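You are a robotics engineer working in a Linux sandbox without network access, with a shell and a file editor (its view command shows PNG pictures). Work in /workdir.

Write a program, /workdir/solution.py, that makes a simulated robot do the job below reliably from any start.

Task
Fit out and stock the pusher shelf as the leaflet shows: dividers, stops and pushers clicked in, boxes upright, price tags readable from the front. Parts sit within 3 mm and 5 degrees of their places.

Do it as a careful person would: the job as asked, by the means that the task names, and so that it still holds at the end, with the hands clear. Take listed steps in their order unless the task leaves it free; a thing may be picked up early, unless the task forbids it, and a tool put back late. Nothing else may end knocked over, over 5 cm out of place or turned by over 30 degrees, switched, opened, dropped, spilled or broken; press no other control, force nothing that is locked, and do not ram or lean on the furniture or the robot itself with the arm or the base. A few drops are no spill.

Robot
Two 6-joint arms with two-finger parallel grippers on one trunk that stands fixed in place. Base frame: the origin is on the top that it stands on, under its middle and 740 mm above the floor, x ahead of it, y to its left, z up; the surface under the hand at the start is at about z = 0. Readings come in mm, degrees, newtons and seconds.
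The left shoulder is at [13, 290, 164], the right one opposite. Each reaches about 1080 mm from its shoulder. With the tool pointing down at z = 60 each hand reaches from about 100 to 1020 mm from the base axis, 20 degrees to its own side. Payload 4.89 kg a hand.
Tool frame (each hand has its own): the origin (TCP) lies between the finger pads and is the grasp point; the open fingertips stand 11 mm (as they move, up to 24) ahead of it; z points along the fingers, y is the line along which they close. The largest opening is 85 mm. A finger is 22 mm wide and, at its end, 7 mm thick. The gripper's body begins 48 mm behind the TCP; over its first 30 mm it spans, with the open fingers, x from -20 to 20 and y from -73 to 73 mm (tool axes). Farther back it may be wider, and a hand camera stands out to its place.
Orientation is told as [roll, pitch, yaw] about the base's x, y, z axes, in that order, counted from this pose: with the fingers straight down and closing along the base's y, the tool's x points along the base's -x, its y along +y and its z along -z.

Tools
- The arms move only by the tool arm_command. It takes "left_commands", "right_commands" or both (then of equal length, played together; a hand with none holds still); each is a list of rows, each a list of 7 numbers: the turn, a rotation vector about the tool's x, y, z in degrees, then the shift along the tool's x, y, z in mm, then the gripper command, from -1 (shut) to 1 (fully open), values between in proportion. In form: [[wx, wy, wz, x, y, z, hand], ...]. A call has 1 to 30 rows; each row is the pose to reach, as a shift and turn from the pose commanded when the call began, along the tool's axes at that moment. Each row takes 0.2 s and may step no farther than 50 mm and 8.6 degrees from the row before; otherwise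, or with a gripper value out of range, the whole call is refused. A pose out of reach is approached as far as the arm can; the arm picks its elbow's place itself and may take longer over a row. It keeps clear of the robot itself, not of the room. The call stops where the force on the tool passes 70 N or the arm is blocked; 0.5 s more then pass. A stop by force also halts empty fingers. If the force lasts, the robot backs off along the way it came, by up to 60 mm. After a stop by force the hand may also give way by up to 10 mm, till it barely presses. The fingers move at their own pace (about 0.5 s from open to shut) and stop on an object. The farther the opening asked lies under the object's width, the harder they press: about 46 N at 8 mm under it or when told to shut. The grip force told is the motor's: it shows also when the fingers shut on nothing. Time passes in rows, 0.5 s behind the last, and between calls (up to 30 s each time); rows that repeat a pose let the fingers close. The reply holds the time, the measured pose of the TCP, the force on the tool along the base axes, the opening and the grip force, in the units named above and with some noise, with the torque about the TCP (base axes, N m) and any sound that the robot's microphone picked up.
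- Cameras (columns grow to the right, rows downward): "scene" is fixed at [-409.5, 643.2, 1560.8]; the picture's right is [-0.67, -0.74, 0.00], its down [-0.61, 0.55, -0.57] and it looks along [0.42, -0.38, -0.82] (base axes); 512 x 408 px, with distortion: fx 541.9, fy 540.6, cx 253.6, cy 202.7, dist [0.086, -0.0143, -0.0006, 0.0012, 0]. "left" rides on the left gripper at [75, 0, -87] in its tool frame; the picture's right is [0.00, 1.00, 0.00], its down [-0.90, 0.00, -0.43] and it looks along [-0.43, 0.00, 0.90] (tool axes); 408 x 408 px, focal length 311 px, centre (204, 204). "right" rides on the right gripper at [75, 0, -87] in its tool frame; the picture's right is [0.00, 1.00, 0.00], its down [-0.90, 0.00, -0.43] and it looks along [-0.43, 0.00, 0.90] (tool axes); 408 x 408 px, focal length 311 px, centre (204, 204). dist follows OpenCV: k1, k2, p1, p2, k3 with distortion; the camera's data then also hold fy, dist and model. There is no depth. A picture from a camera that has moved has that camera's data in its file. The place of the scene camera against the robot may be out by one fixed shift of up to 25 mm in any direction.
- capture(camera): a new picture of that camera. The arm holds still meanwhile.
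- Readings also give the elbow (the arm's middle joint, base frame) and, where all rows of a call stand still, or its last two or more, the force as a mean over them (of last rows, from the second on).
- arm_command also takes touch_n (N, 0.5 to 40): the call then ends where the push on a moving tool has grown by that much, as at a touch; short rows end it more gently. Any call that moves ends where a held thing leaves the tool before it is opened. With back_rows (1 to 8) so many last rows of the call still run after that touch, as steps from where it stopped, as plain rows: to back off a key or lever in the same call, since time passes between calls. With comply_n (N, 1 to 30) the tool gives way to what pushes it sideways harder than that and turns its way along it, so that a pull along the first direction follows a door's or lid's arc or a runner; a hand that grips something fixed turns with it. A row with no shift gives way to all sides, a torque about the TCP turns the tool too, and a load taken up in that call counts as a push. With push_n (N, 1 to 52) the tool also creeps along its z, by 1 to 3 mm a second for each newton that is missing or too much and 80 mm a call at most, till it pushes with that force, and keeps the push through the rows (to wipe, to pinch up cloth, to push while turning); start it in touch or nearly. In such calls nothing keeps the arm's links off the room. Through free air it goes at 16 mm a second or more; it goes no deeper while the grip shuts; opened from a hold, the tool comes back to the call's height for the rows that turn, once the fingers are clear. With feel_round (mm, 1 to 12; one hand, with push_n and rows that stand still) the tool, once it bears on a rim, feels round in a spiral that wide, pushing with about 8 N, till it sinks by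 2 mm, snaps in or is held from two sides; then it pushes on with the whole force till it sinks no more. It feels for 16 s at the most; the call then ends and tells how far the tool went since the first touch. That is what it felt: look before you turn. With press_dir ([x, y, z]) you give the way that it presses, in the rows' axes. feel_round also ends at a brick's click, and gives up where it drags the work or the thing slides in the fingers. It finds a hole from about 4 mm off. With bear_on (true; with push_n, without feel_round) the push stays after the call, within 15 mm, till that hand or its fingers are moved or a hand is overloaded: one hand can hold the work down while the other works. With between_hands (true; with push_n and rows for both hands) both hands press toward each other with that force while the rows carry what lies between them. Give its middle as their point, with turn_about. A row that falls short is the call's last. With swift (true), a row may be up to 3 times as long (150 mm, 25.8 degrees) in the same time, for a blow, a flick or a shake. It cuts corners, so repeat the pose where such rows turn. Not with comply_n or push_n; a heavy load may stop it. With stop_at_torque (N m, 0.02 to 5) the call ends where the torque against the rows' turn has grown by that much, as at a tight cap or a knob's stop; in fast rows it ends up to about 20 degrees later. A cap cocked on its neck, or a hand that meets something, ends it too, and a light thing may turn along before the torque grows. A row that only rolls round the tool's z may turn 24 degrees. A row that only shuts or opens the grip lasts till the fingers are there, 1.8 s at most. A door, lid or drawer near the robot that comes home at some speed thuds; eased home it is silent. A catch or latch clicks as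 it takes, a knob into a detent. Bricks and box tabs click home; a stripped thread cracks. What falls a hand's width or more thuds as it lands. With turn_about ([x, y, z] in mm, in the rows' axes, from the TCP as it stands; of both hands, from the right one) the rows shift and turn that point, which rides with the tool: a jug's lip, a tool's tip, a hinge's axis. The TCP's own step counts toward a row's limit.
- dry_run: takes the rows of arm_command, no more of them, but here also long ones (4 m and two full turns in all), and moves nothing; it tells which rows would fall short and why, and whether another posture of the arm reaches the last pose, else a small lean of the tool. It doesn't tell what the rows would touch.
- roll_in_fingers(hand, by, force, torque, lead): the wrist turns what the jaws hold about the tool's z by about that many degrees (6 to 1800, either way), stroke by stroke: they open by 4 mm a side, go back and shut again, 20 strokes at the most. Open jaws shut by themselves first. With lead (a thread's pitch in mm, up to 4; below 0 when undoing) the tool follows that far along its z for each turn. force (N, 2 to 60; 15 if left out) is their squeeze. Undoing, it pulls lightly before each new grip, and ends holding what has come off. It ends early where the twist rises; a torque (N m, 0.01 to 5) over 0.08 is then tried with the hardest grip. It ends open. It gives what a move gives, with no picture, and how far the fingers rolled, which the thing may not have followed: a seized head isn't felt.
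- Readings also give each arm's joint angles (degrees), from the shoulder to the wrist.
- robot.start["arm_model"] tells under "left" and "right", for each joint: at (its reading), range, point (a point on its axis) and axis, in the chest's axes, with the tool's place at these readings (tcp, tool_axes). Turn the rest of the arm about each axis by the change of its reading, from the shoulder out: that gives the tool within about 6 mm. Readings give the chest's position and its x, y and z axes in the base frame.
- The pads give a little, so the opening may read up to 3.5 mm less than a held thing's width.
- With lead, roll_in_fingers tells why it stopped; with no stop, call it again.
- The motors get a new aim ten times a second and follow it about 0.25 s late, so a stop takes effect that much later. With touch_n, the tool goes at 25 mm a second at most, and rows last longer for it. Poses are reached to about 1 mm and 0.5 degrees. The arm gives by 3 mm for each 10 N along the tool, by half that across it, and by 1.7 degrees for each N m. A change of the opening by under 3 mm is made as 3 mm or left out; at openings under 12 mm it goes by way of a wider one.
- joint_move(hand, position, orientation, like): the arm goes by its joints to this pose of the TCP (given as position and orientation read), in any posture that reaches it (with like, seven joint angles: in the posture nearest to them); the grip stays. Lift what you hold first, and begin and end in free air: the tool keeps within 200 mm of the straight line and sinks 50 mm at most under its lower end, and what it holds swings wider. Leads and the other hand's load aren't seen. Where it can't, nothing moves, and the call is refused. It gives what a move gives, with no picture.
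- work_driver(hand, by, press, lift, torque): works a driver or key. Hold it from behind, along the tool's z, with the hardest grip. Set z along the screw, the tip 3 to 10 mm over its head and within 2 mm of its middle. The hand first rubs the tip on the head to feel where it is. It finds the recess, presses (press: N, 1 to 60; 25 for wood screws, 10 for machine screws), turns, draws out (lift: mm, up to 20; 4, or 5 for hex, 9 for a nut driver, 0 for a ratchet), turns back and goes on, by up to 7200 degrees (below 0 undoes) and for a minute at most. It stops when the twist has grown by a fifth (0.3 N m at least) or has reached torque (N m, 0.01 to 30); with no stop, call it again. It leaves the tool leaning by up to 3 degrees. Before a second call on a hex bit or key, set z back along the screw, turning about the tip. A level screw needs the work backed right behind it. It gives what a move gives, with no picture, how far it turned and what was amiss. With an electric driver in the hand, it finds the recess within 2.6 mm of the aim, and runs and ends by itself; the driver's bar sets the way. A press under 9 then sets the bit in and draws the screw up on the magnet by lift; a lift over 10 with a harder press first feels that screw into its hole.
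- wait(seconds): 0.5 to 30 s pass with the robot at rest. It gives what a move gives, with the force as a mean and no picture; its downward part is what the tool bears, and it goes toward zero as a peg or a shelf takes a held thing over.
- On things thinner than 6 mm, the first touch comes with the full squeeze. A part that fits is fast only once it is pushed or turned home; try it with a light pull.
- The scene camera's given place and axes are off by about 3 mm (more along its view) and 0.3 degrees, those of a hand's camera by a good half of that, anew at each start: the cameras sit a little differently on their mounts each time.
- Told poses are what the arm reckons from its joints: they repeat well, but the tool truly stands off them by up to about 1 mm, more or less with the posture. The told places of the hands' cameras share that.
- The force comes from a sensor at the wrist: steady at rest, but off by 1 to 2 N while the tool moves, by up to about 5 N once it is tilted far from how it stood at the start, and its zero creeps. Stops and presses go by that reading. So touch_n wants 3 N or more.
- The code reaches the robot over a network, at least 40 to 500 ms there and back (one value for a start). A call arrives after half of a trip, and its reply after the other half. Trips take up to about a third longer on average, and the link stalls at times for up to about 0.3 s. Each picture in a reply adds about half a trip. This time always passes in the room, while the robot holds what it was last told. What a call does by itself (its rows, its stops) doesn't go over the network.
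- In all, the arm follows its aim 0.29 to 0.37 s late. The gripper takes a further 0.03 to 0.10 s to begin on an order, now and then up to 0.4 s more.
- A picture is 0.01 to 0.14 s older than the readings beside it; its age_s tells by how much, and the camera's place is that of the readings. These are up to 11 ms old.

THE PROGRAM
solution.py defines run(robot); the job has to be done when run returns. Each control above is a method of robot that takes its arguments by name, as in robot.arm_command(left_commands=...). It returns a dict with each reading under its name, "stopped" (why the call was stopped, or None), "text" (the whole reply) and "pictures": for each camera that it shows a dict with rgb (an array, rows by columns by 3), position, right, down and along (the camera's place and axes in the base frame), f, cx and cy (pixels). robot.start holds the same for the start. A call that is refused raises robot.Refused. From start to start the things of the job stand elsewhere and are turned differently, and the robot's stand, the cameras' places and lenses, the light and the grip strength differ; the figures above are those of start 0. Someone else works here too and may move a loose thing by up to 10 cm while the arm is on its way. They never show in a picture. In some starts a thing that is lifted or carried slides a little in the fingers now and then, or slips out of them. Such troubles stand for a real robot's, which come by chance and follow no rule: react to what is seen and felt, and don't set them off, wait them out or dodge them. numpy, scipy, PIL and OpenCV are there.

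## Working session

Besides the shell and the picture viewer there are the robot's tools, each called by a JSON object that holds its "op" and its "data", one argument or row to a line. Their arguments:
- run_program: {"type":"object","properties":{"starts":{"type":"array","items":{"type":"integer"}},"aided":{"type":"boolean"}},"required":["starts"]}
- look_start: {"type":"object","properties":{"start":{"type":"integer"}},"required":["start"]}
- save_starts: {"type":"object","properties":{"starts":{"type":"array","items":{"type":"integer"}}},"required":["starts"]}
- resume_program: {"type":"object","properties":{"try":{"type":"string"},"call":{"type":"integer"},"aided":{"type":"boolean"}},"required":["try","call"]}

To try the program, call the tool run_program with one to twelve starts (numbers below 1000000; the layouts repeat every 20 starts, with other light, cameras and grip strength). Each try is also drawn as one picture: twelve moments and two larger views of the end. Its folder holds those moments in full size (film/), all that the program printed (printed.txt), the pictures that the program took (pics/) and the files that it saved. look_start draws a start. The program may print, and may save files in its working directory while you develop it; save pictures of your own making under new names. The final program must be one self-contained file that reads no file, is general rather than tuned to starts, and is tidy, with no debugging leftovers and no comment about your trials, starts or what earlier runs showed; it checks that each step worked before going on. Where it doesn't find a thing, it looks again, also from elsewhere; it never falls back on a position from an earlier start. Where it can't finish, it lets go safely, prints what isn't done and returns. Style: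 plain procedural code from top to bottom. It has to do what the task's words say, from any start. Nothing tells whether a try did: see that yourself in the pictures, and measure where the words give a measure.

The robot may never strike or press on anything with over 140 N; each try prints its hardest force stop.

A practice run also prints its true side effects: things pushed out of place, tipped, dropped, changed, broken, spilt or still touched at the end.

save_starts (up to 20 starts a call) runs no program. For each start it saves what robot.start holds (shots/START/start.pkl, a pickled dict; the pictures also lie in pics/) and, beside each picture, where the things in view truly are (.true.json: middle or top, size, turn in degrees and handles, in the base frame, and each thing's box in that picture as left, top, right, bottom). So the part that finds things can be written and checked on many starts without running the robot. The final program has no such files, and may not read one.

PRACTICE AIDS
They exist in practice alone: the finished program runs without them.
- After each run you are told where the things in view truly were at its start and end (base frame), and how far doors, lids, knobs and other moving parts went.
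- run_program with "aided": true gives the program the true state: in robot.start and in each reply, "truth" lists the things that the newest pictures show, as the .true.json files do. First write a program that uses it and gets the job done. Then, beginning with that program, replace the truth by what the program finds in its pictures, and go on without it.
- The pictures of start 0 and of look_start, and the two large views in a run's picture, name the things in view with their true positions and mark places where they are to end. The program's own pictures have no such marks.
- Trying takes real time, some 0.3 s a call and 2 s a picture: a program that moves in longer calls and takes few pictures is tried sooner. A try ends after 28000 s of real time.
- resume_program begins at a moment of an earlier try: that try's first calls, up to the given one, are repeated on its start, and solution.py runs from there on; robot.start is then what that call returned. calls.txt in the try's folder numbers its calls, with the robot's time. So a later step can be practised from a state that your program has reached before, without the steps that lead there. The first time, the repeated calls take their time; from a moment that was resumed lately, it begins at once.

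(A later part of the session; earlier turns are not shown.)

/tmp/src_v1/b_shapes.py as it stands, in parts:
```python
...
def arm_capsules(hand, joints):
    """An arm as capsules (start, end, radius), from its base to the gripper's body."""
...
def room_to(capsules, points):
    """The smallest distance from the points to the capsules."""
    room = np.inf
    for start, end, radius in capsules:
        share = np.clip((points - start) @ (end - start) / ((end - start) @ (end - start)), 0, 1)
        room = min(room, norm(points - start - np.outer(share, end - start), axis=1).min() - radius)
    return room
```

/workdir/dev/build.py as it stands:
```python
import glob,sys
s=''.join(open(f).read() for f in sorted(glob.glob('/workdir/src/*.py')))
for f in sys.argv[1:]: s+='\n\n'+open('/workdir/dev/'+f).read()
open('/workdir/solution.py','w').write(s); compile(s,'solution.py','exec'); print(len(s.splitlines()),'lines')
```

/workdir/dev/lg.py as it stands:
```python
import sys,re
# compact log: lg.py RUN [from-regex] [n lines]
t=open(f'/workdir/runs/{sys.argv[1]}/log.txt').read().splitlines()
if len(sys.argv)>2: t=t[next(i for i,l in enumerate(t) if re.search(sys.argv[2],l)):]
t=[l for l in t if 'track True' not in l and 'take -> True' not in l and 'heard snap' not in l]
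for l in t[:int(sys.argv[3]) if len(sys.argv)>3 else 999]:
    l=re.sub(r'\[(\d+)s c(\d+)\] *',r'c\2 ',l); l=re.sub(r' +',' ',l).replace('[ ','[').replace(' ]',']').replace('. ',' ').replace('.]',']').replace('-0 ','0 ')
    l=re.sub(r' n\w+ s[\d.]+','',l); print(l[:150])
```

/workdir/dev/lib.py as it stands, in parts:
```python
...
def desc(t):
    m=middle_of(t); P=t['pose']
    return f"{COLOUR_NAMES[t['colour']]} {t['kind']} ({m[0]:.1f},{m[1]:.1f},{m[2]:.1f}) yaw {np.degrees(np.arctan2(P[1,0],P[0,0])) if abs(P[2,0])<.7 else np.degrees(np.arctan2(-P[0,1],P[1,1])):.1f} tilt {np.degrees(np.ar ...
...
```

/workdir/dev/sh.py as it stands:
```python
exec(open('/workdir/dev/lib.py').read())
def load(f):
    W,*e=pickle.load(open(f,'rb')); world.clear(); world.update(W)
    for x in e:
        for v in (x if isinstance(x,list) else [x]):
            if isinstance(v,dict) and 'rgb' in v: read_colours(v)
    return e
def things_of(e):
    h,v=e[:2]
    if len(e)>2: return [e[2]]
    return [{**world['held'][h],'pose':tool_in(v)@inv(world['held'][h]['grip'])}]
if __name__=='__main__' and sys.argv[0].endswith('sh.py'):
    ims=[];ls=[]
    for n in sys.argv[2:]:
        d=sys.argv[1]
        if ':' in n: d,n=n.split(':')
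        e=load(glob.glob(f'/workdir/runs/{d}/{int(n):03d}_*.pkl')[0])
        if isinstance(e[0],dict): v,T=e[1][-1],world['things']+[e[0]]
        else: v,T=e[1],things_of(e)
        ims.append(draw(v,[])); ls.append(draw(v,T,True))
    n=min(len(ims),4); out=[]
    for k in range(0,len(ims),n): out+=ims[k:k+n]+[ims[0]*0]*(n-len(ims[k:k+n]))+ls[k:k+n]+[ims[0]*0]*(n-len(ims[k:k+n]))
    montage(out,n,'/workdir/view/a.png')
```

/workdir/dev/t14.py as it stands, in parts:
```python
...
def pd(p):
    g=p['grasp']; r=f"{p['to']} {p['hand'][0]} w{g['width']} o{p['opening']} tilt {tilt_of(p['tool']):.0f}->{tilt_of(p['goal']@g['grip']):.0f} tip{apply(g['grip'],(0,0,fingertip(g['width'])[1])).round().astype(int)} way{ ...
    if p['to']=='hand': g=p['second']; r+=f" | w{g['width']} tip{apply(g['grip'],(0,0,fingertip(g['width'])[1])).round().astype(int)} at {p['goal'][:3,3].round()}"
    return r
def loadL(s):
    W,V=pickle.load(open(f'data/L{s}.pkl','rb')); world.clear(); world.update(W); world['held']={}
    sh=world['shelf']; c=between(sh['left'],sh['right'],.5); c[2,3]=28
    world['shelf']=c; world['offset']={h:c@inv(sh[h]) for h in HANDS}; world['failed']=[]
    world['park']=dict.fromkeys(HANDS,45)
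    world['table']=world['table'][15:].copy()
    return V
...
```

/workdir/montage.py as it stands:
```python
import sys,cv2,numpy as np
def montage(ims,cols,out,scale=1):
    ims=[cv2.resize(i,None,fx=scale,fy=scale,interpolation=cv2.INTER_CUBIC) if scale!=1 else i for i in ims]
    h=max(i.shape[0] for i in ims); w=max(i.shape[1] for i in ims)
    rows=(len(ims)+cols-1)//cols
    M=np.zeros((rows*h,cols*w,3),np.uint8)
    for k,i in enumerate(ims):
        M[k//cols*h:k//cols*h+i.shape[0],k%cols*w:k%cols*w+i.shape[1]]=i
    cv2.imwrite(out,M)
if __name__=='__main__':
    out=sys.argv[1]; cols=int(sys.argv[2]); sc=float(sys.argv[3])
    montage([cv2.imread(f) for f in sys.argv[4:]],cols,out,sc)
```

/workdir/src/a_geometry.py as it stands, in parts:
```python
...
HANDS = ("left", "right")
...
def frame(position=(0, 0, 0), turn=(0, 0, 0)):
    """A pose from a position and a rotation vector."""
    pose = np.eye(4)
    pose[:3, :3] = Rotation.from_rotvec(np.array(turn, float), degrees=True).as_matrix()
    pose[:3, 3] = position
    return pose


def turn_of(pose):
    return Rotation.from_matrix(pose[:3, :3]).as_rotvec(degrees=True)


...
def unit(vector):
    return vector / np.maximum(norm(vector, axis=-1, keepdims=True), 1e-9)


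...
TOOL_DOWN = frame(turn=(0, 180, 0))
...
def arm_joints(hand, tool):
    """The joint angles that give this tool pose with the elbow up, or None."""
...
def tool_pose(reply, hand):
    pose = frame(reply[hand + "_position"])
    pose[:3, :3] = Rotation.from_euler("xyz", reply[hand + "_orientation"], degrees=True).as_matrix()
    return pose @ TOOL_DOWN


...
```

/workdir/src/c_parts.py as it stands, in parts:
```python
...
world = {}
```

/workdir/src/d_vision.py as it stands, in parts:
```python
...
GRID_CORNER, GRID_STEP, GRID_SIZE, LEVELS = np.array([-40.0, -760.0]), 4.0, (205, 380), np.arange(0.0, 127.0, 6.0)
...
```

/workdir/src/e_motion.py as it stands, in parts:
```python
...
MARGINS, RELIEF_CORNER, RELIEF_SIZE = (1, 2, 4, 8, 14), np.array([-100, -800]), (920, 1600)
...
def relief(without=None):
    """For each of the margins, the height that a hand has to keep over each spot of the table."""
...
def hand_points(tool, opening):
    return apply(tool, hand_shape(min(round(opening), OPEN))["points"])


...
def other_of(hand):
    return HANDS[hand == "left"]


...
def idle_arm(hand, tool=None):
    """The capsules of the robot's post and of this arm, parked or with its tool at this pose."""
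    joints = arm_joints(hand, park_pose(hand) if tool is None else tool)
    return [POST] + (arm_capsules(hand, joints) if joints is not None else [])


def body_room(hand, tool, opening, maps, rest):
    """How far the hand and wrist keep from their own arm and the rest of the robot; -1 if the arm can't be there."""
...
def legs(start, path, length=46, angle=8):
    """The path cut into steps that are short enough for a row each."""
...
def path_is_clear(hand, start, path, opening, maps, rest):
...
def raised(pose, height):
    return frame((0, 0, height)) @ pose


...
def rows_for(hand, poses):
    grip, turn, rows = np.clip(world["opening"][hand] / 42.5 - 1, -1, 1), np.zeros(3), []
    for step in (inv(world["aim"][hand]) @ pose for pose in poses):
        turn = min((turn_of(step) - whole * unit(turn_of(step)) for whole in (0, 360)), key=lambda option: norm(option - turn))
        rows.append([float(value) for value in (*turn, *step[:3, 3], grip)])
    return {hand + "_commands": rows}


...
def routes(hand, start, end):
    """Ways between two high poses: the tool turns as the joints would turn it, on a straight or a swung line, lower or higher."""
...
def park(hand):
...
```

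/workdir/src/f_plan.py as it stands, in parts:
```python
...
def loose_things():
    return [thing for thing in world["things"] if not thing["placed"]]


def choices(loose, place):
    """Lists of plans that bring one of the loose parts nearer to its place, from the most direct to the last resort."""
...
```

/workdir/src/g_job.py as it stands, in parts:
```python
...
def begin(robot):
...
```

```bash
cd /workdir; python3 dev/lg.py 015_start16 'FILL pusher'; tail -12 runs/015_start16/moves.txt | cut -c1-330; echo; python3 dev/lg.py 015_start5 'FILL pusher'
```

```text
c965 FILL pusher black (47, 72.0, -6.0) real 2739
c969 take left>shelf black pusher (441.0,445.8,33.0) yaw -11.0 tilt 0 w18 open30 tilt 8->8 tip[1.4 0 17.5] way1 cost 2.1
c979 grip [1.4 0.1 -2.8] [0 0.2 0.1] 43 0.68 53 TRUE [-214 -110 -154] yaw -86 tilt 90/0
c982 grip [-0.2 0.1 -3.4] [0 1.9 0] 26 0.55 54 TRUE [-41 0 -99] yaw 0 tilt 0/0
c985 lower 1.5 [-0.1, 0.4, 0.7]
c986 click True [-0.4 -0.3 0.1] [0 0.6 -0] [-11.4, 5.7, 48.6]
c990 confirm True [0.1 0.5 0] [0 0 -0.1] 11 0.31 55 TRUE [-21 -36 -6] yaw 0 tilt 0/0
c990 FILL pusher black (47, 0.0, -6.0) real 2801
c992 take left>shelf black pusher (350.0,320.0,33.0) yaw 0.0 tilt 0 w18 open30 tilt 8->8 tip[1.9 0 21] way1 cost 2.3
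c1002 grip [0.4 0.6 -1.9] [0 0.1 0.1] 53 0.78 56 TRUE [-1 -160 -123] yaw 0 tilt 0/0
c1005 grip [0.7 0.3 -1.5] [0.1 -0.1 0.1] 53 0.78 57 TRUE [-43 -2 -100] yaw 0 tilt 0/0
c1008 lower 1.6 [0.4, -0.3, 0.6]
c1009 click True [0.5 -0.4 -0.7] [0 0.3 -0] [-9.4, 4.9, 47.6]
c1013 confirm True [0.3 0.2 0] [0 0 -0.1] 13 0.35 58 TRUE [-21 -36 -6] yaw 0 tilt 0/0
c1013 FILL pusher black (47, -72.0, -6.0) real 2859
c1087 END real 2926 cpu 190
1076 dry_run left hand would fall short: row 6 (row 6: the arm would meet the robot's body; short by 38.0 mm and 0.0 degrees; no clear posture reaches the last pose from here; it does with the tool turned by [1.0,
1077 dry_run left hand would fall short: row 6 (row 6: the arm would meet the robot's body; short by 34.0 mm and 0.0 degrees; no clear posture reaches the last pose from here; it does with the tool turned by [1.0,
1078 dry_run left hand would fall short: row 6 (row 6: the arm would meet the robot's body; short by 34.0 mm and 0.0 degrees; no clear posture reaches the last pose from here; it does with the tool turned by [1.0,
1079 dry_run left hand would fall short: row 6 (row 6: the arm would meet the robot's body; short by 34.0 mm and 0.0 degrees; no clear posture reaches the last pose from here; it does with the tool turned by [1.0,
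1080 dry_run left hand would fall short: row 6 (row 6: the arm would meet the robot's body; short by 37.0 mm and 0.0 degrees; no clear posture reaches the last pose from here; it does with the tool turned by [1.0,
1081 dry_run left hand would fall short: row 6 (row 6: the arm would meet the robot's body; short by 37.0 mm and 0.0 degrees; no clear posture reaches the last pose from here; it does with the tool turned by [1.0,
1082 dry_run left hand would fall short: row 6 (row 6: the arm would meet the robot's body; short by 37.0 mm and 0.0 degrees; no clear posture reaches the last pose from here; it does with the tool turned by [1.0,
1083 dry_run left hand would fall short: row 6 (row 6: the arm would meet the robot's body; short by 31.0 mm and 0.0 degrees; no clear posture reaches the last pose from here; it does with the tool turned by [1.0,
1084 dry_run left hand would fall short: row 6 (row 6: the arm would meet the robot's body; short by 31.0 mm and 0.0 degrees; no clear posture reaches the last pose from here; it does with the tool turned by [1.0,
1085 dry_run left hand would fall short: row 6 (row 6: the arm would meet the robot's body; short by 31.0 mm and 0.0 degrees; no clear posture reaches the last pose from here; it does with the tool turned by [1.0,
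1086 dry_run every row is in reach
1087 1495.4 left 15 [-2.8, -7.28, 45.01, 387.1, 193.92, -430.95, 1.0] {} -> [45.0, 244.5, 644.5] [0.3, -0.6, -44.7] F [0.1, 0.3, -0.4] T [-0.05, 0.02, 0.0] o 85.3 0.1 None 
Traceback (most recent call last):
  File "/workdir/dev/lg.py", line 4, in <module>
    if len(sys.argv)>2: t=t[next(i for i,l in enumerate(t) if re.search(sys.argv[2],l)):]
                            ~~~~^^^^^^^^^^^^^^^^^^^^^^^^^^^^^^^^^^^^^^^^^^^^^^^^^^^^^^^
StopIteration
```

```bash
cd /workdir; sed -n '613,670p' runs/015_start19/moves.txt | cut -c1-260 | awk 'NR<=12 || NR%6==0'; echo; sed -n '1014,1075p' runs/015_start16/moves.txt | cut -c1-260 | awk 'NR<=8 || NR%6==0'; cat runs/015_start16/printed.txt; python3 dev/lg.py 015_start5 | tail -48
```

```text
613 dry_run right hand would fall short: row 4, 5 (row 4: the arm would meet the other arm; short by 5.0 mm and 0.0 degrees; no clear posture reaches the last pose from here)
614 dry_run right hand would fall short: row 4, 5 (row 4: the arm would meet the other arm; short by 6.0 mm and 1.0 degrees; no clear posture reaches the last pose from here)
615 dry_run right hand would fall short: row 4, 5 (row 4: the arm would meet the other arm; short by 5.0 mm and 0.0 degrees; no clear posture reaches the last pose from here)
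616 dry_run right hand would fall short: row 13, 14 (row 13: the arm would meet the other arm; short by 6.0 mm and 3.0 degrees; no clear posture reaches the last pose from here)
617 dry_run right hand would fall short: row 13, 14 (row 13: the arm would meet the other arm; short by 8.0 mm and 5.0 degrees; no clear posture reaches the last pose from here)
618 dry_run right hand would fall short: row 13, 14 (row 13: the arm would meet the other arm; short by 6.0 mm and 2.0 degrees; no clear posture reaches the last pose from here)
619 dry_run every row is in reach
620 1089.6 right 18 [8.53, 3.4, 134.78, -383.49, 195.55, -436.26, 1.0] {} -> [46.2, -244.3, 645.3] [-0.1, -0.3, 45.0] F [0.0, -0.6, -0.5] T [0.09, 0.05, 0.01] o 85.1 0.1 None 
621 dry_run left hand would fall short: row 10 (row 10: the arm would meet the robot's body; short by 88.0 mm and 0.0 degrees; another posture of the arm reaches the last pose)
622 dry_run left hand would fall short: row 10 (row 10: the arm would meet the robot's body; short by 88.0 mm and 0.0 degrees; another posture of the arm reaches the last pose)
623 dry_run left hand would fall short: row 10 (row 10: the arm would meet the robot's body; short by 88.0 mm and 0.0 degrees; another posture of the arm reaches the last pose)
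624 dry_run left hand would fall short: row 10 (row 10: the arm would meet the robot's body; short by 92.0 mm and 0.0 degrees; another posture of the arm reaches the last pose)
630 dry_run left hand would fall short: row 10 (row 10: the arm would meet the robot's body; short by 106.0 mm and 0.0 degrees; another posture of the arm reaches the last pose)
636 dry_run left hand would fall short: row 10 (row 10: the arm would meet the robot's body; short by 112.0 mm and 0.0 degrees; another posture of the arm reaches the last pose)
642 dry_run left hand would fall short: row 6 (row 6: the arm would meet the robot's body; short by 98.0 mm and 0.0 degrees; another posture of the arm reaches the last pose)
648 dry_run left hand would fall short: row 10 (row 10: the arm would meet the robot's body; short by 92.0 mm and 0.0 degrees; another posture of the arm reaches the last pose)
654 dry_run left hand would fall short: row 10 (row 10: the arm would meet the robot's body; short by 106.0 mm and 0.0 degrees; another posture of the arm reaches the last pose)
660 dry_run left hand would fall short: row 10 (row 10: the arm would meet the robot's body; short by 112.0 mm and 0.0 degrees; another posture of the arm reaches the last pose)
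666 dry_run left hand would fall short: row 6 (row 6: the arm would meet the robot's body; short by 98.0 mm and 0.0 degrees; another posture of the arm reaches the last pose)

1014 dry_run left hand would fall short: row 6 (row 6: the arm would meet the robot's body; short by 44.0 mm and 0.0 degrees; no clear posture reaches the last pose from here; it does with the tool turned by [1.0,
1015 dry_run left hand would fall short: row 6 (row 6: the arm would meet the robot's body; short by 44.0 mm and 0.0 degrees; no clear posture reaches the last pose from here; it does with the tool turned by [1.0,
1016 dry_run left hand would fall short: row 6 (row 6: the arm would meet the robot's body; short by 44.0 mm and 0.0 degrees; no clear posture reaches the last pose from here; it does with the tool turned by [1.0,
1017 dry_run left hand would fall short: row 6 (row 6: the arm would meet the robot's body; short by 39.0 mm and 0.0 degrees; no clear posture reaches the last pose from here; it does with the tool turned by [1.0,
1018 dry_run left hand would fall short: row 6 (row 6: the arm would meet the robot's body; short by 39.0 mm and 0.0 degrees; no clear posture reaches the last pose from here; it does with the tool turned by [1.0,
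1019 dry_run left hand would fall short: row 6 (row 6: the arm would meet the robot's body; short by 39.0 mm and 0.0 degrees; no clear posture reaches the last pose from here; it does with the tool turned by [1.0,
1020 dry_run left hand would fall short: row 6 (row 6: the arm would meet the robot's body; short by 41.0 mm and 0.0 degrees; no clear posture reaches the last pose from here; it does with the tool turned by [1.0,
1021 dry_run left hand would fall short: row 6 (row 6: the arm would meet the robot's body; short by 41.0 mm and 0.0 degrees; no clear posture reaches the last pose from here; it does with the tool turned by [1.0,
1025 dry_run left hand would fall short: row 6 (row 6: the arm would meet the robot's body; short by 39.0 mm and 0.0 degrees; no clear posture reaches the last pose from here; it does with the tool turned by [1.0,
1031 dry_run left hand would fall short: row 6 (row 6: the arm would meet the robot's body; short by 34.0 mm and 0.0 degrees; no clear posture reaches the last pose from here; it does with the tool turned by [1.0,
1037 dry_run left hand would fall short: row 6 (row 6: the arm would meet the robot's body; short by 34.0 mm and 0.0 degrees; no clear posture reaches the last pose from here; it does with the tool turned by [1.0,
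1043 dry_run left hand would fall short: row 6 (row 6: the arm would meet the robot's body; short by 39.0 mm and 0.0 degrees; no clear posture reaches the last pose from here; it does with the tool turned by [1.0,
1049 dry_run left hand would fall short: row 6 (row 6: the arm would meet the robot's body; short by 39.0 mm and 0.0 degrees; no clear posture reaches the last pose from here; it does with the tool turned by [1.0,
1055 dry_run left hand would fall short: row 6 (row 6: the arm would meet the robot's body; short by 34.0 mm and 0.0 degrees; no clear posture reaches the last pose from here; it does with the tool turned by [1.0,
1061 dry_run left hand would fall short: row 6 (row 6: the arm would meet the robot's body; short by 34.0 mm and 0.0 degrees; no clear posture reaches the last pose from here; it does with the tool turned by [1.0,
1067 dry_run left hand would fall short: row 6 (row 6: the arm would meet the robot's body; short by 39.0 mm and 0.0 degrees; no clear posture reaches the last pose from here; it does with the tool turned by [1.0,
1073 dry_run left hand would fall short: row 6 (row 6: the arm would meet the robot's body; short by 39.0 mm and 0.0 degrees; no clear posture reaches the last pose from here; it does with the tool turned by [1.0,
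solution.py:1162: RuntimeWarning: divide by zero encountered in scalar divide
  options += [(cost + 20 / min(room, 10) - 2, second)] * int(room > 4)
Not done: no hand can get at a black pusher
 stopped: stopped in row 4 (left hand): the held thing left the tool; the commanded pose is now the measured one
c470 find_lost [('pusher', 3)]
c488 take -> False 84.8 0.0
c563 take left>table black pusher (238.0,343.7,18.0) yaw -73.8 tilt 90 w38 open50 tilt 15->15 tip[-3.7 0 10.6] way1 cost 9.9
c572 put_on_table [413 260 18]
c577 lower 0.2 [-0.2, 0.4, -0.2]
c653 take left>table black pusher (316.4,382.9,33.0) yaw -2.5 tilt 0 w3.5 open15.5 tilt 0->0 tip[-16.2 0 35] way1 cost 3.4
c662 put_on_table [410 510 0]
c667 lower 0.1 [-0.3, 0.4, -0.3]
c696 take left>table orange stop (283.7,453.3,5.6) yaw 0.4 tilt 101 w46 open58 tilt 11->11 tip[2.5 0 10] way1 cost 11.0
c705 put_on_table [342 390 9]
c710 lower 0.2 [-0.2, 0.3, 0.2]
c714 take left>hand orange stop (360.0,390.0,5.6) yaw -0.0 tilt 101 w46 open58 tilt 4->49 tip[4.5 0 10.6] way1 cost 2.8
c724 grip [0.2 0.7 0.1] [0 1.2 0] 23 0.77 29 TRUE [120 -130 47] yaw 2 tilt 90/102
c727 grip [1.3 -0.3 -3] [0 -0.2 0] 2 0.17 30 TRUE [155 120 -158] yaw -59 tilt 0/49
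c738 hand_over right
c739 grip [1 -0.8 0.2] [-0.1 0.1 0.1] 0 0.0 31 TRUE [156 120 -157] yaw -59 tilt 0/49
c742 grip [0.6 0.2 -0.3] [0.1 0.1 0.1] 0 0.0 32 TRUE [-72 -34 -108] yaw 0 tilt 0/0
c745 lower 2.7 [0.0, 1.5, 0.1]
c746 click True [0.1 -1.1 1.7] [-0.1 0 0] [-6.8, -7.4, 47.8]
c750 confirm True [-0.4 0 0] [0 0 0.4] 51 0.98 33 TRUE [45 0 -10] yaw 0 tilt 0/0
c750 FILL stop orange (-46, -72.0, -6.0) real 2030
c802 take left>table black pusher (410.0,510.0,33.0) yaw 0.0 tilt 0 w3.5 open15.5 tilt 0->0 tip[-16.2 0 35] way1 cost 3.4
c811 put_on_table [400 500 0]
c816 lower -0.1 [0.0, 0.1, 0.3]
c870 take left>table black pusher (400.0,500.0,33.0) yaw 0.0 tilt 0 w3.5 open15.5 tilt 0->0 tip[-16.2 0 35] way1 cost 3.4
c879 put_on_table [400 500 0]
c884 lower 0.1 [0.0, 0.4, -0.1]
c938 take left>table black pusher (400.0,500.0,33.0) yaw 0.0 tilt 0 w3.5 open15.5 tilt 0->0 tip[-16.2 0 40] way1 cost 3.5
c947 put_on_table [400 500 0]
c952 lower 0.2 [-0.1, 0.8, 0.2]
c1006 take left>table black pusher (400.0,500.0,33.0) yaw 0.0 tilt 0 w18 open30 tilt 15->15 tip[0.2 0 15.2] way1 cost 3.6
c1008 find_lost [('pusher', 3)]
c1020 track False black pusher (400.0,500.0,33.0) yaw 0.0 tilt 0 34
c1020 take -> False 85.2 0.1
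c1074 take left>table black pusher (401.0,499.8,33.0) yaw 0.1 tilt 0 w18 open30 tilt 8->8 tip[1.1 0 15.1] way1 cost 3.4
 heard thud
 stopped: stopped in row 5 (left hand): the held thing left the tool; the commanded pose is now the measured one
c1084 find_lost [('pusher', 3)]
c1097 take -> False 85.2 0.0
c1150 take right>table black pusher (380.0,260.0,18.0) yaw -0.0 tilt 90 w18 open30 tilt 30->60 tip[-6.1 0 23.5] way1 cost 8.3
c1159 put_on_table [510 -520 0]
 stopped: stopped in row 18 (right hand): the arm was blocked (hand on something outside); the commanded pose is now the measured one
 stopped: stopped in row 3 (right hand): the arm was blocked (hand on something outside); the commanded pose is now the measured one
 stopped: stopped in row 2 (right hand): the arm was blocked (hand on something outside); the commanded pose is now the measured one
 stopped: stopped in row 2 (right hand): the arm was blocked (hand on something outside); the commanded pose is now the measured one
 stopped: stopped in row 2 (right hand): the arm was blocked (hand on something outside); the commanded pose is now the measured one
c1171 END real 2721 cpu 280
```

```bash
cd /workdir; sed -n '1158,1171p' runs/015_start5/moves.txt | cut -c1-330; sed -n '751,801p' runs/015_start5/moves.txt | cut -c1-240 | awk 'NR<=3 || NR%5==0'; python3 dev/lg.py 015_start5 | head -70 | grep -v -E 'grip \[|confirm|lower|click'; ls runs/015_start5 | tr '\n' ' '; cat dev/t15.py dev/t14.py dev/lib.py
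```

```text
1158 1223.4 right 3 [-0.0, 0.0, -0.0, -7.98, -0.0, -13.87, -0.81] {} -> [378.9, 258.8, 49.1] [-0.1, -29.7, 1.1] F [0.2, 0.2, 0.6] T [-0.05, 0.11, -0.02] o 17.9 39.9 None 
1159 1225.2 right 5 [0.49, -0.19, 0.94, -60.32, 0.45, -108.14, -0.81] {} -> [377.5, 259.1, 172.7] [0.0, -29.9, 0.2] F [0.0, 0.4, 0.2] T [-0.06, 0.07, -0.05] o 17.9 40.1 None 
1160 dry_run every row is in reach
1161 1230.3 right 18 [-0.03, 89.85, 0.1, -128.52, -780.11, 70.88, -0.81] {} -> [492.5, -425.5, 180.1] [-14.9, 50.3, -5.8] F [3.1, 3.2, -1.0] T [-0.3, 0.35, 0.26] o 17.9 39.7 None stopped in row 18 (right hand): the arm was blocked (hand on something outside); the commanded pose is now the measured one
1162 dry_run every row is in reach
1163 1231.8 right 4 [-10.09, 9.09, -4.55, -30.65, -95.88, -5.41, -0.81] {} -> [497.6, -445.4, 182.4] [-12.2, 52.9, -4.6] F [2.9, 2.9, -1.3] T [-0.29, 0.38, 0.27] o 17.9 40.6 None stopped in row 3 (right hand): the arm was blocked (hand on something outside); the commanded pose is now the measured one
1164 dry_run every row is in reach
1165 1233.0 right 4 [16.77, 4.68, -19.63, -24.3, -68.16, -6.61, -0.81] {} -> [497.4, -450.3, 184.4] [-11.5, 53.5, -2.5] F [3.3, 2.7, -1.0] T [-0.26, 0.38, 0.22] o 17.9 39.9 None stopped in row 2 (right hand): the arm was blocked (hand on something outside); the commanded pose is now the measured one
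1166 dry_run every row is in reach
1167 1234.1 right 6 [-34.41, 7.82, 14.52, -24.65, -78.92, -2.84, -0.81] {} -> [496.4, -449.8, 185.5] [-11.5, 53.7, -2.7] F [3.7, 2.5, -0.9] T [-0.24, 0.37, 0.19] o 17.9 39.8 None stopped in row 2 (right hand): the arm was blocked (hand on something outside); the commanded pose is now the measured one
1168 dry_run every row is in reach
1169 1235.3 right 4 [-9.22, 6.03, -2.1, -22.21, 105.54, -35.26, -0.81] {} -> [494.6, -444.3, 187.4] [-10.6, 54.2, -2.8] F [3.4, 1.9, -1.2] T [-0.19, 0.4, 0.14] o 17.9 39.8 None stopped in row 2 (right hand): the arm was blocked (hand on something outside); the commanded pose is now the measured one
1170 dry_run every row is in reach
1171 1239.6 right 16 [13.22, -54.51, -39.02, 639.23, 194.22, 66.72, -0.81] {} -> [47.8, -243.7, 646.7] [0.3, 0.1, 45.0] F [0.6, 1.3, 0.2] T [-0.18, 0.08, -0.01] o 17.9 40.2 None 
751 dry_run right hand would fall short: row 12 (row 12: the arm would meet the robot's body; short by 20.0 mm and 0.0 degrees; no clear posture reaches the last pose from here; it does with the tool turned by [1
752 dry_run right hand would fall short: row 12 (row 12: the arm would meet the robot's body; short by 20.0 mm and 0.0 degrees; no clear posture reaches the last pose from here; it does with the tool turned by [1
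753 dry_run right hand would fall short: row 12 (row 12: the arm would meet the robot's body; short by 20.0 mm and 0.0 degrees; no clear posture reaches the last pose from here; it does with the tool turned by [1
755 dry_run right hand would fall short: row 12 (row 12: the arm would meet the robot's body; short by 19.0 mm and 0.0 degrees; no clear posture reaches the last pose from here; it does with the tool turned by [-
760 dry_run right hand would fall short: row 5 (row 5: the arm would meet the robot's body; short by 19.0 mm and 0.0 degrees; no clear posture reaches the last pose from here; it does with the tool turned by [-12
765 dry_run right hand would fall short: row 12 (row 12: the arm would meet the robot's body; short by 19.0 mm and 0.0 degrees; no clear posture reaches the last pose from here; it does with the tool turned by [1
770 dry_run right hand would fall short: row 12 (row 12: the arm would meet the robot's body; short by 18.0 mm and 0.0 degrees; no clear posture reaches the last pose from here; it does with the tool turned by [1
775 dry_run right hand would fall short: row 12 (row 12: the arm would meet the robot's body; short by 20.0 mm and 0.0 degrees; no clear posture reaches the last pose from here; it does with the tool turned by [1
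780 dry_run right hand would fall short: row 12 (row 12: the arm would meet the robot's body; short by 19.0 mm and 0.0 degrees; no clear posture reaches the last pose from here; it does with the tool turned by [-
785 dry_run right hand would fall short: row 12 (row 12: the arm would meet the robot's body; short by 18.0 mm and 0.0 degrees; no clear posture reaches the last pose from here; it does with the tool turned by [1
790 dry_run right hand would fall short: row 12 (row 12: the arm would meet the robot's body; short by 18.0 mm and 0.0 degrees; no clear posture reaches the last pose from here; it does with the tool turned by [-
795 dry_run right hand would fall short: row 6 (row 6: the arm would meet the robot's body; short by 19.0 mm and 0.0 degrees; no clear posture reaches the last pose from here; it does with the tool turned by [-2.
800 961.0 right 18 [-0.28, -0.55, 45.09, 250.16, 229.53, -477.8, 1.0] {} -> [48.3, -244.9, 646.5] [0.2, -0.2, 45.2] F [0.0, 0.9, 0.0] T [-0.15, 0.01, -0.02] o 85.2 0.1 None 
c77 survey 19 [4, 7, 6] [323.26 2.52 28] 0.05 [323.5 1.9 28]
c77 FILL divider white (26, -108.0, -6.0) real 209
c79 take left>shelf white divider (221.3,199.8,27.0) yaw -118.8 tilt 0 w3 open15 tilt 0->0 tip[0 0 24] way1 cost 0.8
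c100 FILL divider white (26, -36.0, -6.0) real 295
c102 take left>shelf white divider (330.2,260.7,27.0) yaw -98.3 tilt 0 w3 open15 tilt 0->0 tip[0 0 24] way1 cost 0.8
c123 FILL divider white (26, 36.0, -6.0) real 360
c125 take left>shelf white divider (402.6,251.0,27.0) yaw -77.6 tilt 0 w3 open15 tilt 0->0 tip[0 0 24] way1 cost 0.8
 heard thud
 stopped: stopped in row 5 (left hand): the held thing left the tool; the commanded pose is now the measured one
c135 find_lost [('divider', 2)]
c153 take -> False 85.2 0.1
c156 take left>shelf white divider (134.6,203.4,27.0) yaw -96.3 tilt 0 w3 open15 tilt 8->8 tip[-2.6 0 24.2] way1 cost 0.9
c177 FILL divider white (26, 108.0, -6.0) real 519
c181 take left>hand white divider (352.8,245.3,5.2) yaw 112.7 tilt 98 w7 open19 tilt 8->45 tip[-55 -3.5 3.5] way1 cost 4.7
 heard thud
 stopped: stopped in row 12 (left hand): the held thing left the tool; the commanded pose is now the measured one
c194 find_lost [('divider', 2)]
c213 hand_over None
c216 take left>hand white divider (371.5,211.4,5.2) yaw 154.4 tilt 98 w7 open19 tilt 8->45 tip[-55 -3.5 3.5] way1 cost 4.7
c241 hand_over right
c253 FILL tag red (-91, 72.0, -6.0) real 768
c256 take right>table blue box (285.8,-431.5,45.0) yaw 113.7 tilt 0 w30 open42 tilt 0->0 tip[0 0 55.5] way1 cost 2.8
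c265 put_on_table [350 -520 0]
c276 take right>table red tag (178.6,-385.9,8.0) yaw -101.5 tilt 0 w30 open42 tilt 38->38 tip[0 -0.6 10.2] way2 cost 6.7
c285 put_on_table [510 -520 0]
c298 take right>shelf red tag (510.0,-520.0,8.0) yaw 180.0 tilt 0 w52 open64 tilt 0->0 tip[0 0 8.5] way1 cost 1.4
c319 FILL tag blue (-91, 0.0, -6.0) real 993
c321 take right>shelf blue tag (193.4,-167.1,8.0) yaw -9.2 tilt 0 w30 open42 tilt 0->0 tip[0 0 8.5] way1 cost 1.5
c341 FILL tag green (-91, -72.0, -6.0) real 1046
c344 take right>shelf green tag (90.9,-234.4,8.0) yaw -19.9 tilt 0 w30 open42 tilt 15->15 tip[0 -0.3 10] way1 cost 2.6
c364 FILL stop orange (-46, 72.0, -6.0) real 1104
c368 take left>shelf orange stop (375.8,382.8,18.0) yaw 65.9 tilt 0 w4.2 open16.2 tilt 0->0 tip[0 0 10] way1 cost 1.1
001_survey.pkl 002_grip.pkl 003_grip.pkl 004_confirm.pkl 005_grip.pkl 006_grip.pkl 007_confirm.pkl 008_grip.pkl 009_grip.pkl 010_confirm.pkl 011_grip.pkl 012_grip.pkl 013_grip.pkl 014_grip.pkl 015_grip.pkl 016_confirm.pkl 017_grip.pkl 018_grip.pkl 019_confirm.pkl 020_grip.pkl 021_grip.pkl 022_confirm.pkl 023_grip.pkl 024_grip.pkl 025_confirm.pkl 026_grip.pkl 027_grip.pkl 028_confirm.pkl 029_grip.pkl 030_grip.pkl 031_grip.pkl 032_grip.pkl 033_confirm.pkl 034_track.pkl calls.txt film film.png log.txt moves.txt pics printed.txt solution.py import sys
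_a=sys.argv[1:]; sys.argv=['x']
exec(open('/workdir/dev/t14.py').read())
import collections
for spec in _a:
    s,x,y=map(int,spec.split(','))
    loadL(s)
    t=min(world['things'],key=lambda t:norm(middle_of(t)[:2]-(x,y)))
    keep=[o for o in world['things'] if o is t or (o['kind']=='pusher' and t['kind']!='pusher')]
    world['things']=keep
    print(s,desc(t),[desc(o)[:32] for o in keep if o is not t])
    maps,own=relief(t),[widened(heights(points_of(t)),1)]
    for hand in HANDS:
        rest=idle_arm(other_of(hand)); C=collections.Counter(); best=[]
        for g in grasps_of(t['kind']):
            tool=t['pose']@g['grip']
            if tilt_of(tool)>66: continue
            if not margin_of(hand_points(tool,g['width']),maps): C['table']+=1; continue
            j=arm_joints(hand,tool)
            if j is None: C['ik']+=1; continue
            p={'hand':hand,'tool':tool,'grasp':g,'maps':maps,'own':own,'rest':rest}
            c=pick_cost(p)
            if p['opening'] is None: C['open']+=1; continue
            r=body_room(hand,tool,p['opening'],maps,rest); best.append((round(r),g['width'],round(tilt_of(tool))))
            if c is None: C['room']+=1; continue
            C['way' if way_cost(p) is None else 'ok']+=1
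        print('  ',hand,dict(C),sorted(set(best))[::-1][:6])
exec(open('/workdir/dev/lib.py').read())
def pd(p):
    g=p['grasp']; r=f"{p['to']} {p['hand'][0]} w{g['width']} o{p['opening']} tilt {tilt_of(p['tool']):.0f}->{tilt_of(p['goal']@g['grip']):.0f} tip{apply(g['grip'],(0,0,fingertip(g['width'])[1])).round().astype(int)} way{len(p['way'])} c{p['cost']:.1f}"
    if p['to']=='hand': g=p['second']; r+=f" | w{g['width']} tip{apply(g['grip'],(0,0,fingertip(g['width'])[1])).round().astype(int)} at {p['goal'][:3,3].round()}"
    return r
def loadL(s):
    W,V=pickle.load(open(f'data/L{s}.pkl','rb')); world.clear(); world.update(W); world['held']={}
    sh=world['shelf']; c=between(sh['left'],sh['right'],.5); c[2,3]=28
    world['shelf']=c; world['offset']={h:c@inv(sh[h]) for h in HANDS}; world['failed']=[]
    world['park']=dict.fromkeys(HANDS,45)
    world['table']=world['table'][15:].copy()
    return V
if sys.argv[0].endswith('t14.py'):
  for s in map(int,sys.argv[1:]):
    loadL(s); T0=time.time(); print('layout',s)
    for kind,colour,pl in steps():
        for n in range(5):
            t0=time.time()
            c=[t for t in world['things'] if (t['kind'],t['colour'],t['placed'])==(kind,colour,False)]
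            p=next((p for g in choices(c,pl) for p in g),None)
            t=p['thing'] if p else c[0]
            if not p or p['to']!='shelf' or p['cost']>5: print('  ',desc(t).split(' n')[0].ljust(54),pd(p) if p else 'NONE',round(time.time()-t0),flush=True)
            if p and p['to']=='table': t['pose']=p['goal']; t['set down']=True
            else: break
        t['pose']=world['shelf']@frame(pl); t['placed']=True
    print('   time',round(time.time()-T0))
import pickle,sys,glob,json,time,os
sys.path.insert(0,'/workdir')
for _f in sorted(glob.glob('/workdir/src/*.py')): exec(compile(open(_f).read(),_f,'exec'))
from montage import montage
PAL=np.array([(40,0,40),(90,130,90),(255,255,255),(0,0,0),(0,0,255),(0,160,255),(0,255,0),(255,80,0),(130,130,130)],'u1')
def draw(view,things,label=False,scale=1):
    im=PAL[view['label']] if label else ((view['rgb'][...,::-1]/255.)**.8*255).astype('u1')
    im=cv2.resize(im,None,fx=scale,fy=scale,interpolation=cv2.INTER_CUBIC if not label else 0)
    for t in things:
        sol=t.get('solids') or PARTS[t['kind']]['solids']
        for b in sol:
            px=(np.clip(project(view,apply(t['pose'],b['corners'])),-3000,3000)+.5)*scale-.5
            cv2.polylines(im,[cv2.convexHull(np.round(px*8).astype('i4'))],True,(255,0,255),1,cv2.LINE_AA,3)
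    return im[::-1,::-1].copy()
def desc(t):
    m=middle_of(t); P=t['pose']
    return f"{COLOUR_NAMES[t['colour']]} {t['kind']} ({m[0]:.1f},{m[1]:.1f},{m[2]:.1f}) yaw {np.degrees(np.arctan2(P[1,0],P[0,0])) if abs(P[2,0])<.7 else np.degrees(np.arctan2(-P[0,1],P[1,1])):.1f} tilt {np.degrees(np.arccos(np.clip(P[2,2],-1,1))):.0f} n{t.get('matched')} s{t.get('support',0):.2f}"
def reset():
    world.clear(); world.update({'mount':{h:np.eye(4) for h in HANDS},'table colour':{},'shelf':NOWHERE,'offset':{h:np.eye(4) for h in HANDS},'things':[],'held':{}})
```

```bash
cd /workdir; ls runs/015_start5/film; python3 -c "
import cv2,glob
fs=sorted(glob.glob('runs/015_start5/film/*'))
print([(f[-22:],cv2.imread(f).shape) for f in fs if f.endswith('png')][-4:])
"; cat start0/pics/000_scene.true.json 2>/dev/null | head -c 600; ls shots | head -3; ls shots/5
```

```text
00_0s.png
01_38s.png
02_89s.png
03_138s.png
04_194s.png
05_276s.png
06_437s.png
07_603s.png
08_753s.png
09_888s.png
10_1093s.png
11_1240s.png
[('tart5/film/08_753s.png', (400, 640, 3)), ('tart5/film/09_888s.png', (400, 640, 3)), ('art5/film/10_1093s.png', (400, 640, 3)), ('art5/film/11_1240s.png', (400, 640, 3))]
0
1
10
pics
start.pkl
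```

View /workdir/runs/015_start5/film.png

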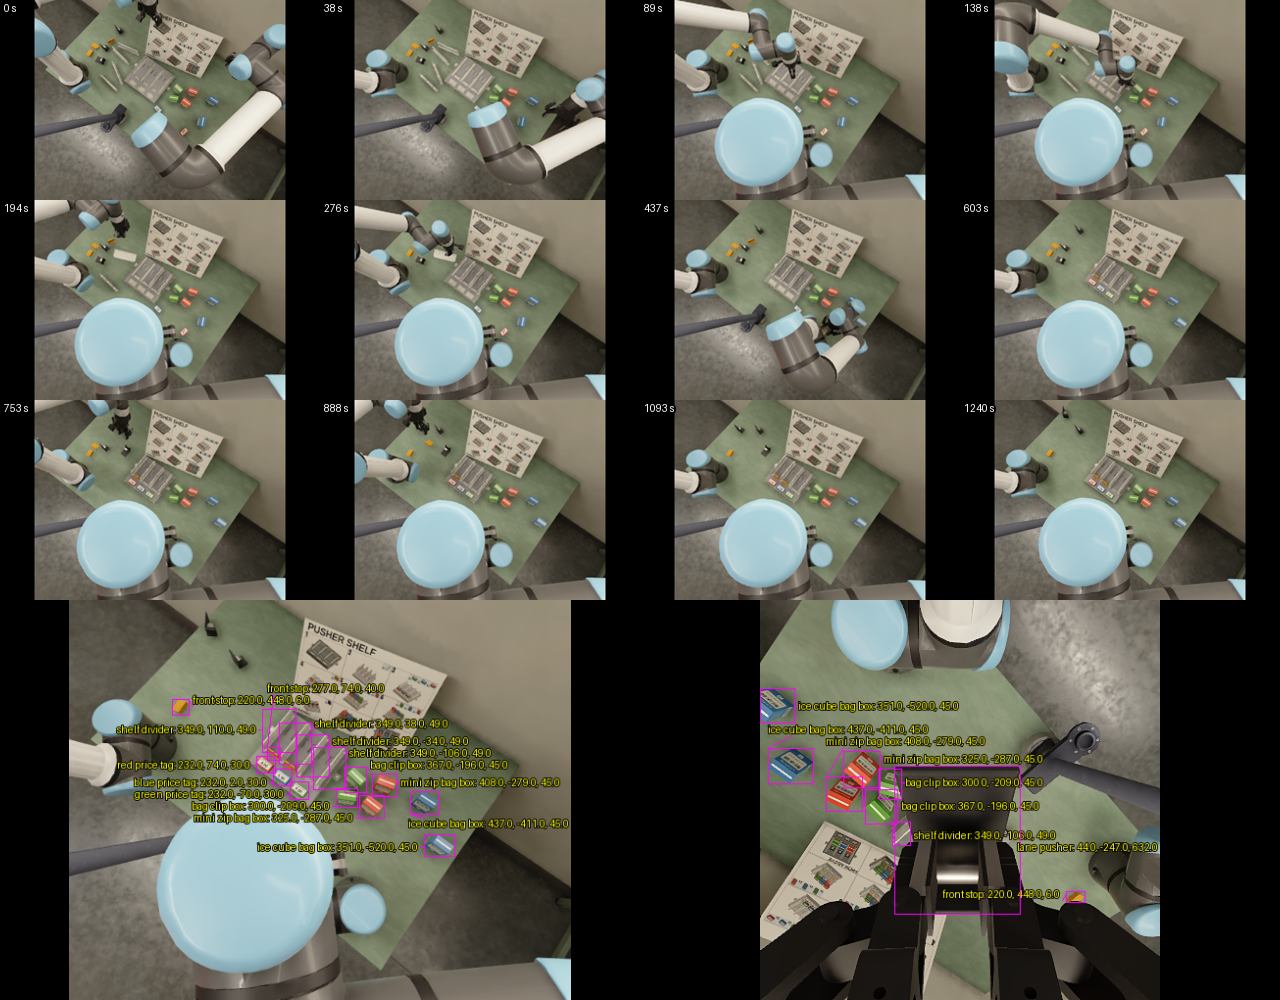

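```bash
cd /workdir; export OMP_NUM_THREADS=1 OPENBLAS_NUM_THREADS=1; cat > dev/t16.py <<'EOF'
import sys; sys.argv=['x']
exec(open('/workdir/dev/t14.py').read())
for p,o in (([492.5,-425.5,180.1],[-14.9,50.3,-5.8]),([497.4,-450.3,184.4],[-11.5,53.5,-2.5]),([494.6,-444.3,187.4],[-10.6,54.2,-2.8])):
    t=tool_pose({'right_position':p,'right_orientation':o},'right'); j=arm_joints('right',t)
    print(j.round(),[round(max(a[0],b[0])+r) for a,b,r in arm_capsules('right',j)],hand_points(t,18)[:,0].max().round())
for s in range(20):
    loadL(s); c=np.argwhere(world['table'])*GRID_STEP+GRID_CORNER
    print(s,'leaflet',world['leaflet'][:2,3].round(),turn_of(world['leaflet'])[2].round(1),'table',c.min(0),c.max(0))
EOF
python3 dev/t16.py
```

```text
[ -9.  24.  87.  62. 107.  -2.] [128, 143, 309, 315, 635, 656, 720, 737] 670.0
[-11.  26.  85.  59. 109.  -6.] [128, 149, 326, 332, 645, 672, 732, 750] 680.0
[-11.  26.  84.  58. 107.  -5.] [128, 149, 326, 332, 646, 672, 731, 750] 678.0
0 leaflet [616. -24.] 6.0 table [ -40. -648.] [672. 548.]
1 leaflet [588.  24.] -7.5 table [ -40. -644.] [672. 548.]
2 leaflet [632.  36.] -1.5 table [ -40. -544.] [676. 648.]
3 leaflet [632. -52.] 0.0 table [ -40. -644.] [676. 548.]
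4 leaflet [640. 128.] 0.0 table [ -40. -544.] [676. 644.]
5 leaflet [588. -36.] 12.0 table [ -40. -596.] [676. 600.]
6 leaflet [596. -16.] 10.5 table [ -40. -544.] [672. 644.]
7 leaflet [600. -68.] -3.0 table [ -40. -692.] [672. 500.]
8 leaflet [ 584. -196.] -12.0 table [ -40. -692.] [676. 500.]
9 leaflet [612. 160.] 3.0 table [ -40. -544.] [672. 648.]
10 leaflet [600.   4.] -1.5 table [ -40. -640.] [672. 548.]
11 leaflet [584. -16.] -9.0 table [ -40. -544.] [676. 644.]
12 leaflet [ 588. -108.] 4.5 table [ -40. -644.] [676. 552.]
13 leaflet [604. 112.] -3.0 table [ -40. -544.] [672. 648.]
14 leaflet [564. -52.] 3.0 table [ -40. -640.] [676. 548.]
15 leaflet [572.   4.] 0.0 table [ -40. -640.] [672. 544.]
16 leaflet [588. 172.] -7.5 table [ -40. -544.] [672. 648.]
17 leaflet [ 576. -100.] 3.0 table [ -40. -640.] [676. 548.]
18 leaflet [572. -36.] -6.0 table [ -40. -640.] [676. 548.]
19 leaflet [ 568. -124.] -4.5 table [ -40. -640.] [676. 548.]
```

View /workdir/start0/pics/000_scene.png

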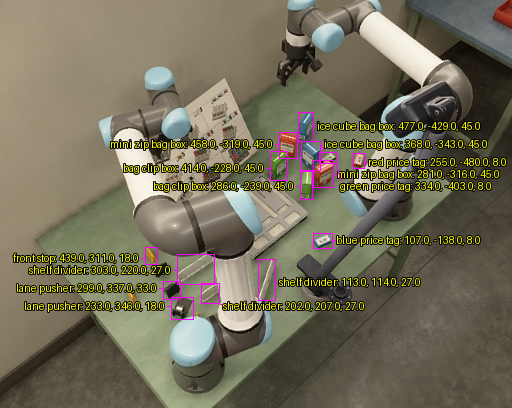

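```bash
cd /workdir; export OMP_NUM_THREADS=1 OPENBLAS_NUM_THREADS=1; cat > dev/t17.py <<'EOF'
import sys; _a=sys.argv[1:]; sys.argv=['x']
exec(open('/workdir/dev/t14.py').read()); exec(open('/workdir/dev/sh.py').read())
def seg(a,b): 
    return min(room_to([b],np.linspace(a[0],a[1],40))-a[2],999)
for run,n,kind,pl,short in (('015_start19',62,'pusher',(47,-72,-6),88),('015_start16',58,'pusher',(47,-72,-6),44),('015_start5',33,'stop',(-46,-72,-6),20)):
    load(glob.glob(f'runs/{run}/{n:03d}_*.pkl')[0]); world['failed']=[]
    c=[t for t in loose_things() if t['kind']==kind]; print(run,[desc(t) for t in c])
    p=next(p for g in choices(c,pl) for p in g); print('  ',pd(p))
    for up in (0,short):
        tool=raised(p['tool'],up); h=p['hand']; j=arm_joints(h,tool); A=arm_capsules(h,j); pts=hand_points(tool,p['opening'])
        O=idle_arm(other_of(h))
        print('  up',up,'j',j.round(),'tcp',tool[:3,3].round(),'z',tool[:3,2].round(2))
        print('     hand vs own',[round(room_to([a],pts)) for a in A[:5]],'vs other',[round(room_to([a],pts)) for a in O[:4]])
        print('     links vs own base',[round(seg(a,A[0])) for a in A[3:]],'vs pole',[round(seg(a,(np.array([-60,0,0.]),np.array([-60,0,900.]),20))) for a in A])
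        print('     wrist',A[4][1].round(),A[7][0].round(),'elbow',A[2][1].round(),A[3][1].round())
# the mast
import json
for s in (0,5):
    c=pickle.load(open(f'shots/{s}/start.pkl','rb'))['pictures']['scene']
    print({k:np.round(v,2).tolist() for k,v in c.items() if k in('position','right','down','along','f','cx','cy')})
    def pr(P): d=np.array(P)-c['position']; return (np.array([d@c['right'],d@c['down']])/(d@c['along'])*c['f']+(c['cx'],c['cy'])).round()
    print([pr(P).tolist() for P in ((0,0,0),(-50,0,0),(0,0,150),(-50,0,150),(0,0,800),(-50,0,800),(-50,0,1000))])
EOF
python3 dev/t17.py 2>&1 | grep -v Warn
```

```text
015_start19 ['black pusher (92.1,298.7,33.0) yaw -9.0 tilt 0 n192 s0.94']
   shelf r w18 o30 tilt 30->30 tip[ 0  0 26] way1 c11.9
  up 0 j [  66.   41.   83.  115.   61. -107.] tcp [104. 297.  47.] z [-0.49  0.08 -0.87]
     hand vs own [582, 560, 409, 403, 115] vs other [206, 25, 44, 85]
     links vs own base [297, 315, 505, 501, 605] vs pole [349, 282, 80, 74, 218, 245, 228, 297]
     wrist [306. 133. 272.] [235. 276. 277.] elbow [  46. -111.  486.] [ 172. -167.  486.]
  up 88 j [  66.   35.   78.  104.   61. -107.] tcp [104. 297. 135.] z [-0.49  0.08 -0.87]
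     hand vs own [583, 559, 407, 401, 115] vs other [211, 25, 29, 77]
     links vs own base [297, 315, 526, 522, 607] vs pole [349, 282, 95, 89, 218, 245, 228, 297]
     wrist [306. 133. 360.] [235. 276. 365.] elbow [  33. -141.  512.] [ 159. -197.  512.]
015_start16 ['black pusher (208.4,378.7,18.0) yaw 82.8 tilt 90 n406 s0.99']
   table l w18 o30 tilt 60->30 tip[-4  0 18] way1 c6.1
  up 0 j [ 36.   7. 155. 122. 139. -42.] tcp [208. 372.  26.] z [ 0.11  0.86 -0.5 ]
     hand vs own [46, 86, 130, 376, 8] vs other [197, 546, 490, 498]
     links vs own base [297, 69, 69, 105, 81] vs pole [349, 229, 214, 208, 348, 214, 214, 217]
     wrist [199. 318. 211.] [179. 145. 158.] elbow [ 23. 276. 585.] [104. 387. 585.]
  up 44 j [ 36.  -5. 153. 108. 139. -42.] tcp [208. 372.  70.] z [ 0.11  0.86 -0.5 ]
     hand vs own [46, 63, 113, 368, 8] vs other [197, 546, 486, 494]
     links vs own base [297, 85, 85, 121, 81] vs pole [349, 229, 237, 250, 348, 214, 214, 217]
     wrist [199. 318. 255.] [179. 145. 202.] elbow [-50. 330. 588.] [ 31. 441. 588.]
015_start5 ['orange stop (220.1,448.3,5.6) yaw 97.8 tilt 101 n208 s0.90']
   hand r w46 o58 tilt 4->52 tip[ 4  0 11] way1 c7.4 | w4.2 tip[ 0  0 10] at [113. 108. 239.]
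  up 0 j [ 70.  61.  44. 109.  88. 152.] tcp [221. 440.  25.] z [-0.01  0.06 -1.  ]
     hand vs own [741, 737, 410, 404, 95] vs other [381, 26, 51, 169]
     links vs own base [297, 315, 646, 639, 755] vs pole [349, 291, 44, 39, 194, 352, 333, 448]
     wrist [315. 285. 261.] [223. 424. 289.] elbow [ 57. -22. 368.] [187. -69. 368.]
  up 20 j [ 70.  60.  43. 107.  88. 152.] tcp [221. 440.  45.] z [-0.01  0.06 -1.  ]
     hand vs own [741, 737, 409, 403, 95] vs other [381, 26, 42, 164]
     links vs own base [297, 315, 649, 641, 756] vs pole [349, 291, 44, 39, 194, 352, 333, 448]
     wrist [315. 285. 281.] [223. 424. 309.] elbow [ 56. -26. 374.] [186. -73. 374.]
{'position': [-409.5, 643.2, 1560.8], 'right': [-0.67, -0.74, 0.0], 'down': [-0.61, 0.55, -0.57], 'along': [0.42, -0.38, -0.82], 'f': 541.9, 'cx': 253.6, 'cy': 202.7}
[[319.0, 294.0], [330.0, 305.0], [324.0, 271.0], [336.0, 283.0], [359.0, 114.0], [379.0, 129.0], [403.0, 43.0]]
{'position': [73.5, -262.5, 1096.3], 'right': [0.61, -0.8, 0.0], 'down': [-0.78, -0.59, -0.21], 'along': [0.17, 0.13, -0.98], 'f': 337.7, 'cx': 253.6, 'cy': 202.7}
[[175.0, 243.0], [165.0, 255.0], [163.0, 238.0], [151.0, 252.0], [-22.0, 163.0], [-63.0, 205.0], [-643.0, 78.0]]
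```

```bash
cd /workdir; cat > dev/x_probe.py <<'EOF'
import pickle,re
def run(robot):
    begin(robot)
    for h in HANDS: park(h)
    seed=int(abs(robot.start['left_position'][0])*10); rng=np.random.default_rng(seed); out=[]
    maps=relief(); zero=[np.full(RELIEF_SIZE,-1,np.float32)]*5
    while len(out)<450:
        hand='left' if rng.random()<.75 else 'right'
        az=np.radians(rng.uniform(-100,60)); rho=rng.uniform(115,215)
        p=np.array([60+rho*np.cos(az),420+rho*np.sin(az),rng.uniform(18,50)])
        ta=rng.uniform(0,360); tilt=rng.uniform(0,64)
        tool=frame(p)@frame(turn=tilt*np.array([np.cos(np.radians(ta)),np.sin(np.radians(ta)),0]))@frame(turn=(0,0,rng.uniform(0,360)))@TOOL_DOWN
        if hand_points(tool,30)[:,2].min()<1: continue
        rest=idle_arm(other_of(hand)); world['opening'][hand]=85
        r=body_room(hand,tool,30,zero,rest)
        if not 8<r<70: continue
        outward=unit((p-(60,420,0))*(1,1,0)); high=frame(outward*90+(0,0,150))@tool; mid=frame(outward*90)@tool
        if min(body_room(hand,q,85,zero,rest) for q in (high,mid))<40: continue
        path=next((q for q in routes(hand,world['aim'][hand],high) if path_is_clear(hand,world['aim'][hand],q,85,zero,rest)),None)
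        if path is None: continue
        poses=legs(world['aim'][hand],path+[mid,tool],400,60)
        if len(poses)>30: continue
        op=rng.choice([30,85]); world['opening'][hand]=op
        t=robot.dry_run(**rows_for(hand,poses))['text']
        out.append((hand,mid,tool,op,len(poses),t))
    pickle.dump(out,open('probe.pkl','wb'))
EOF
python3 dev/build.py x_probe.py
```

```text
1611 lines
```

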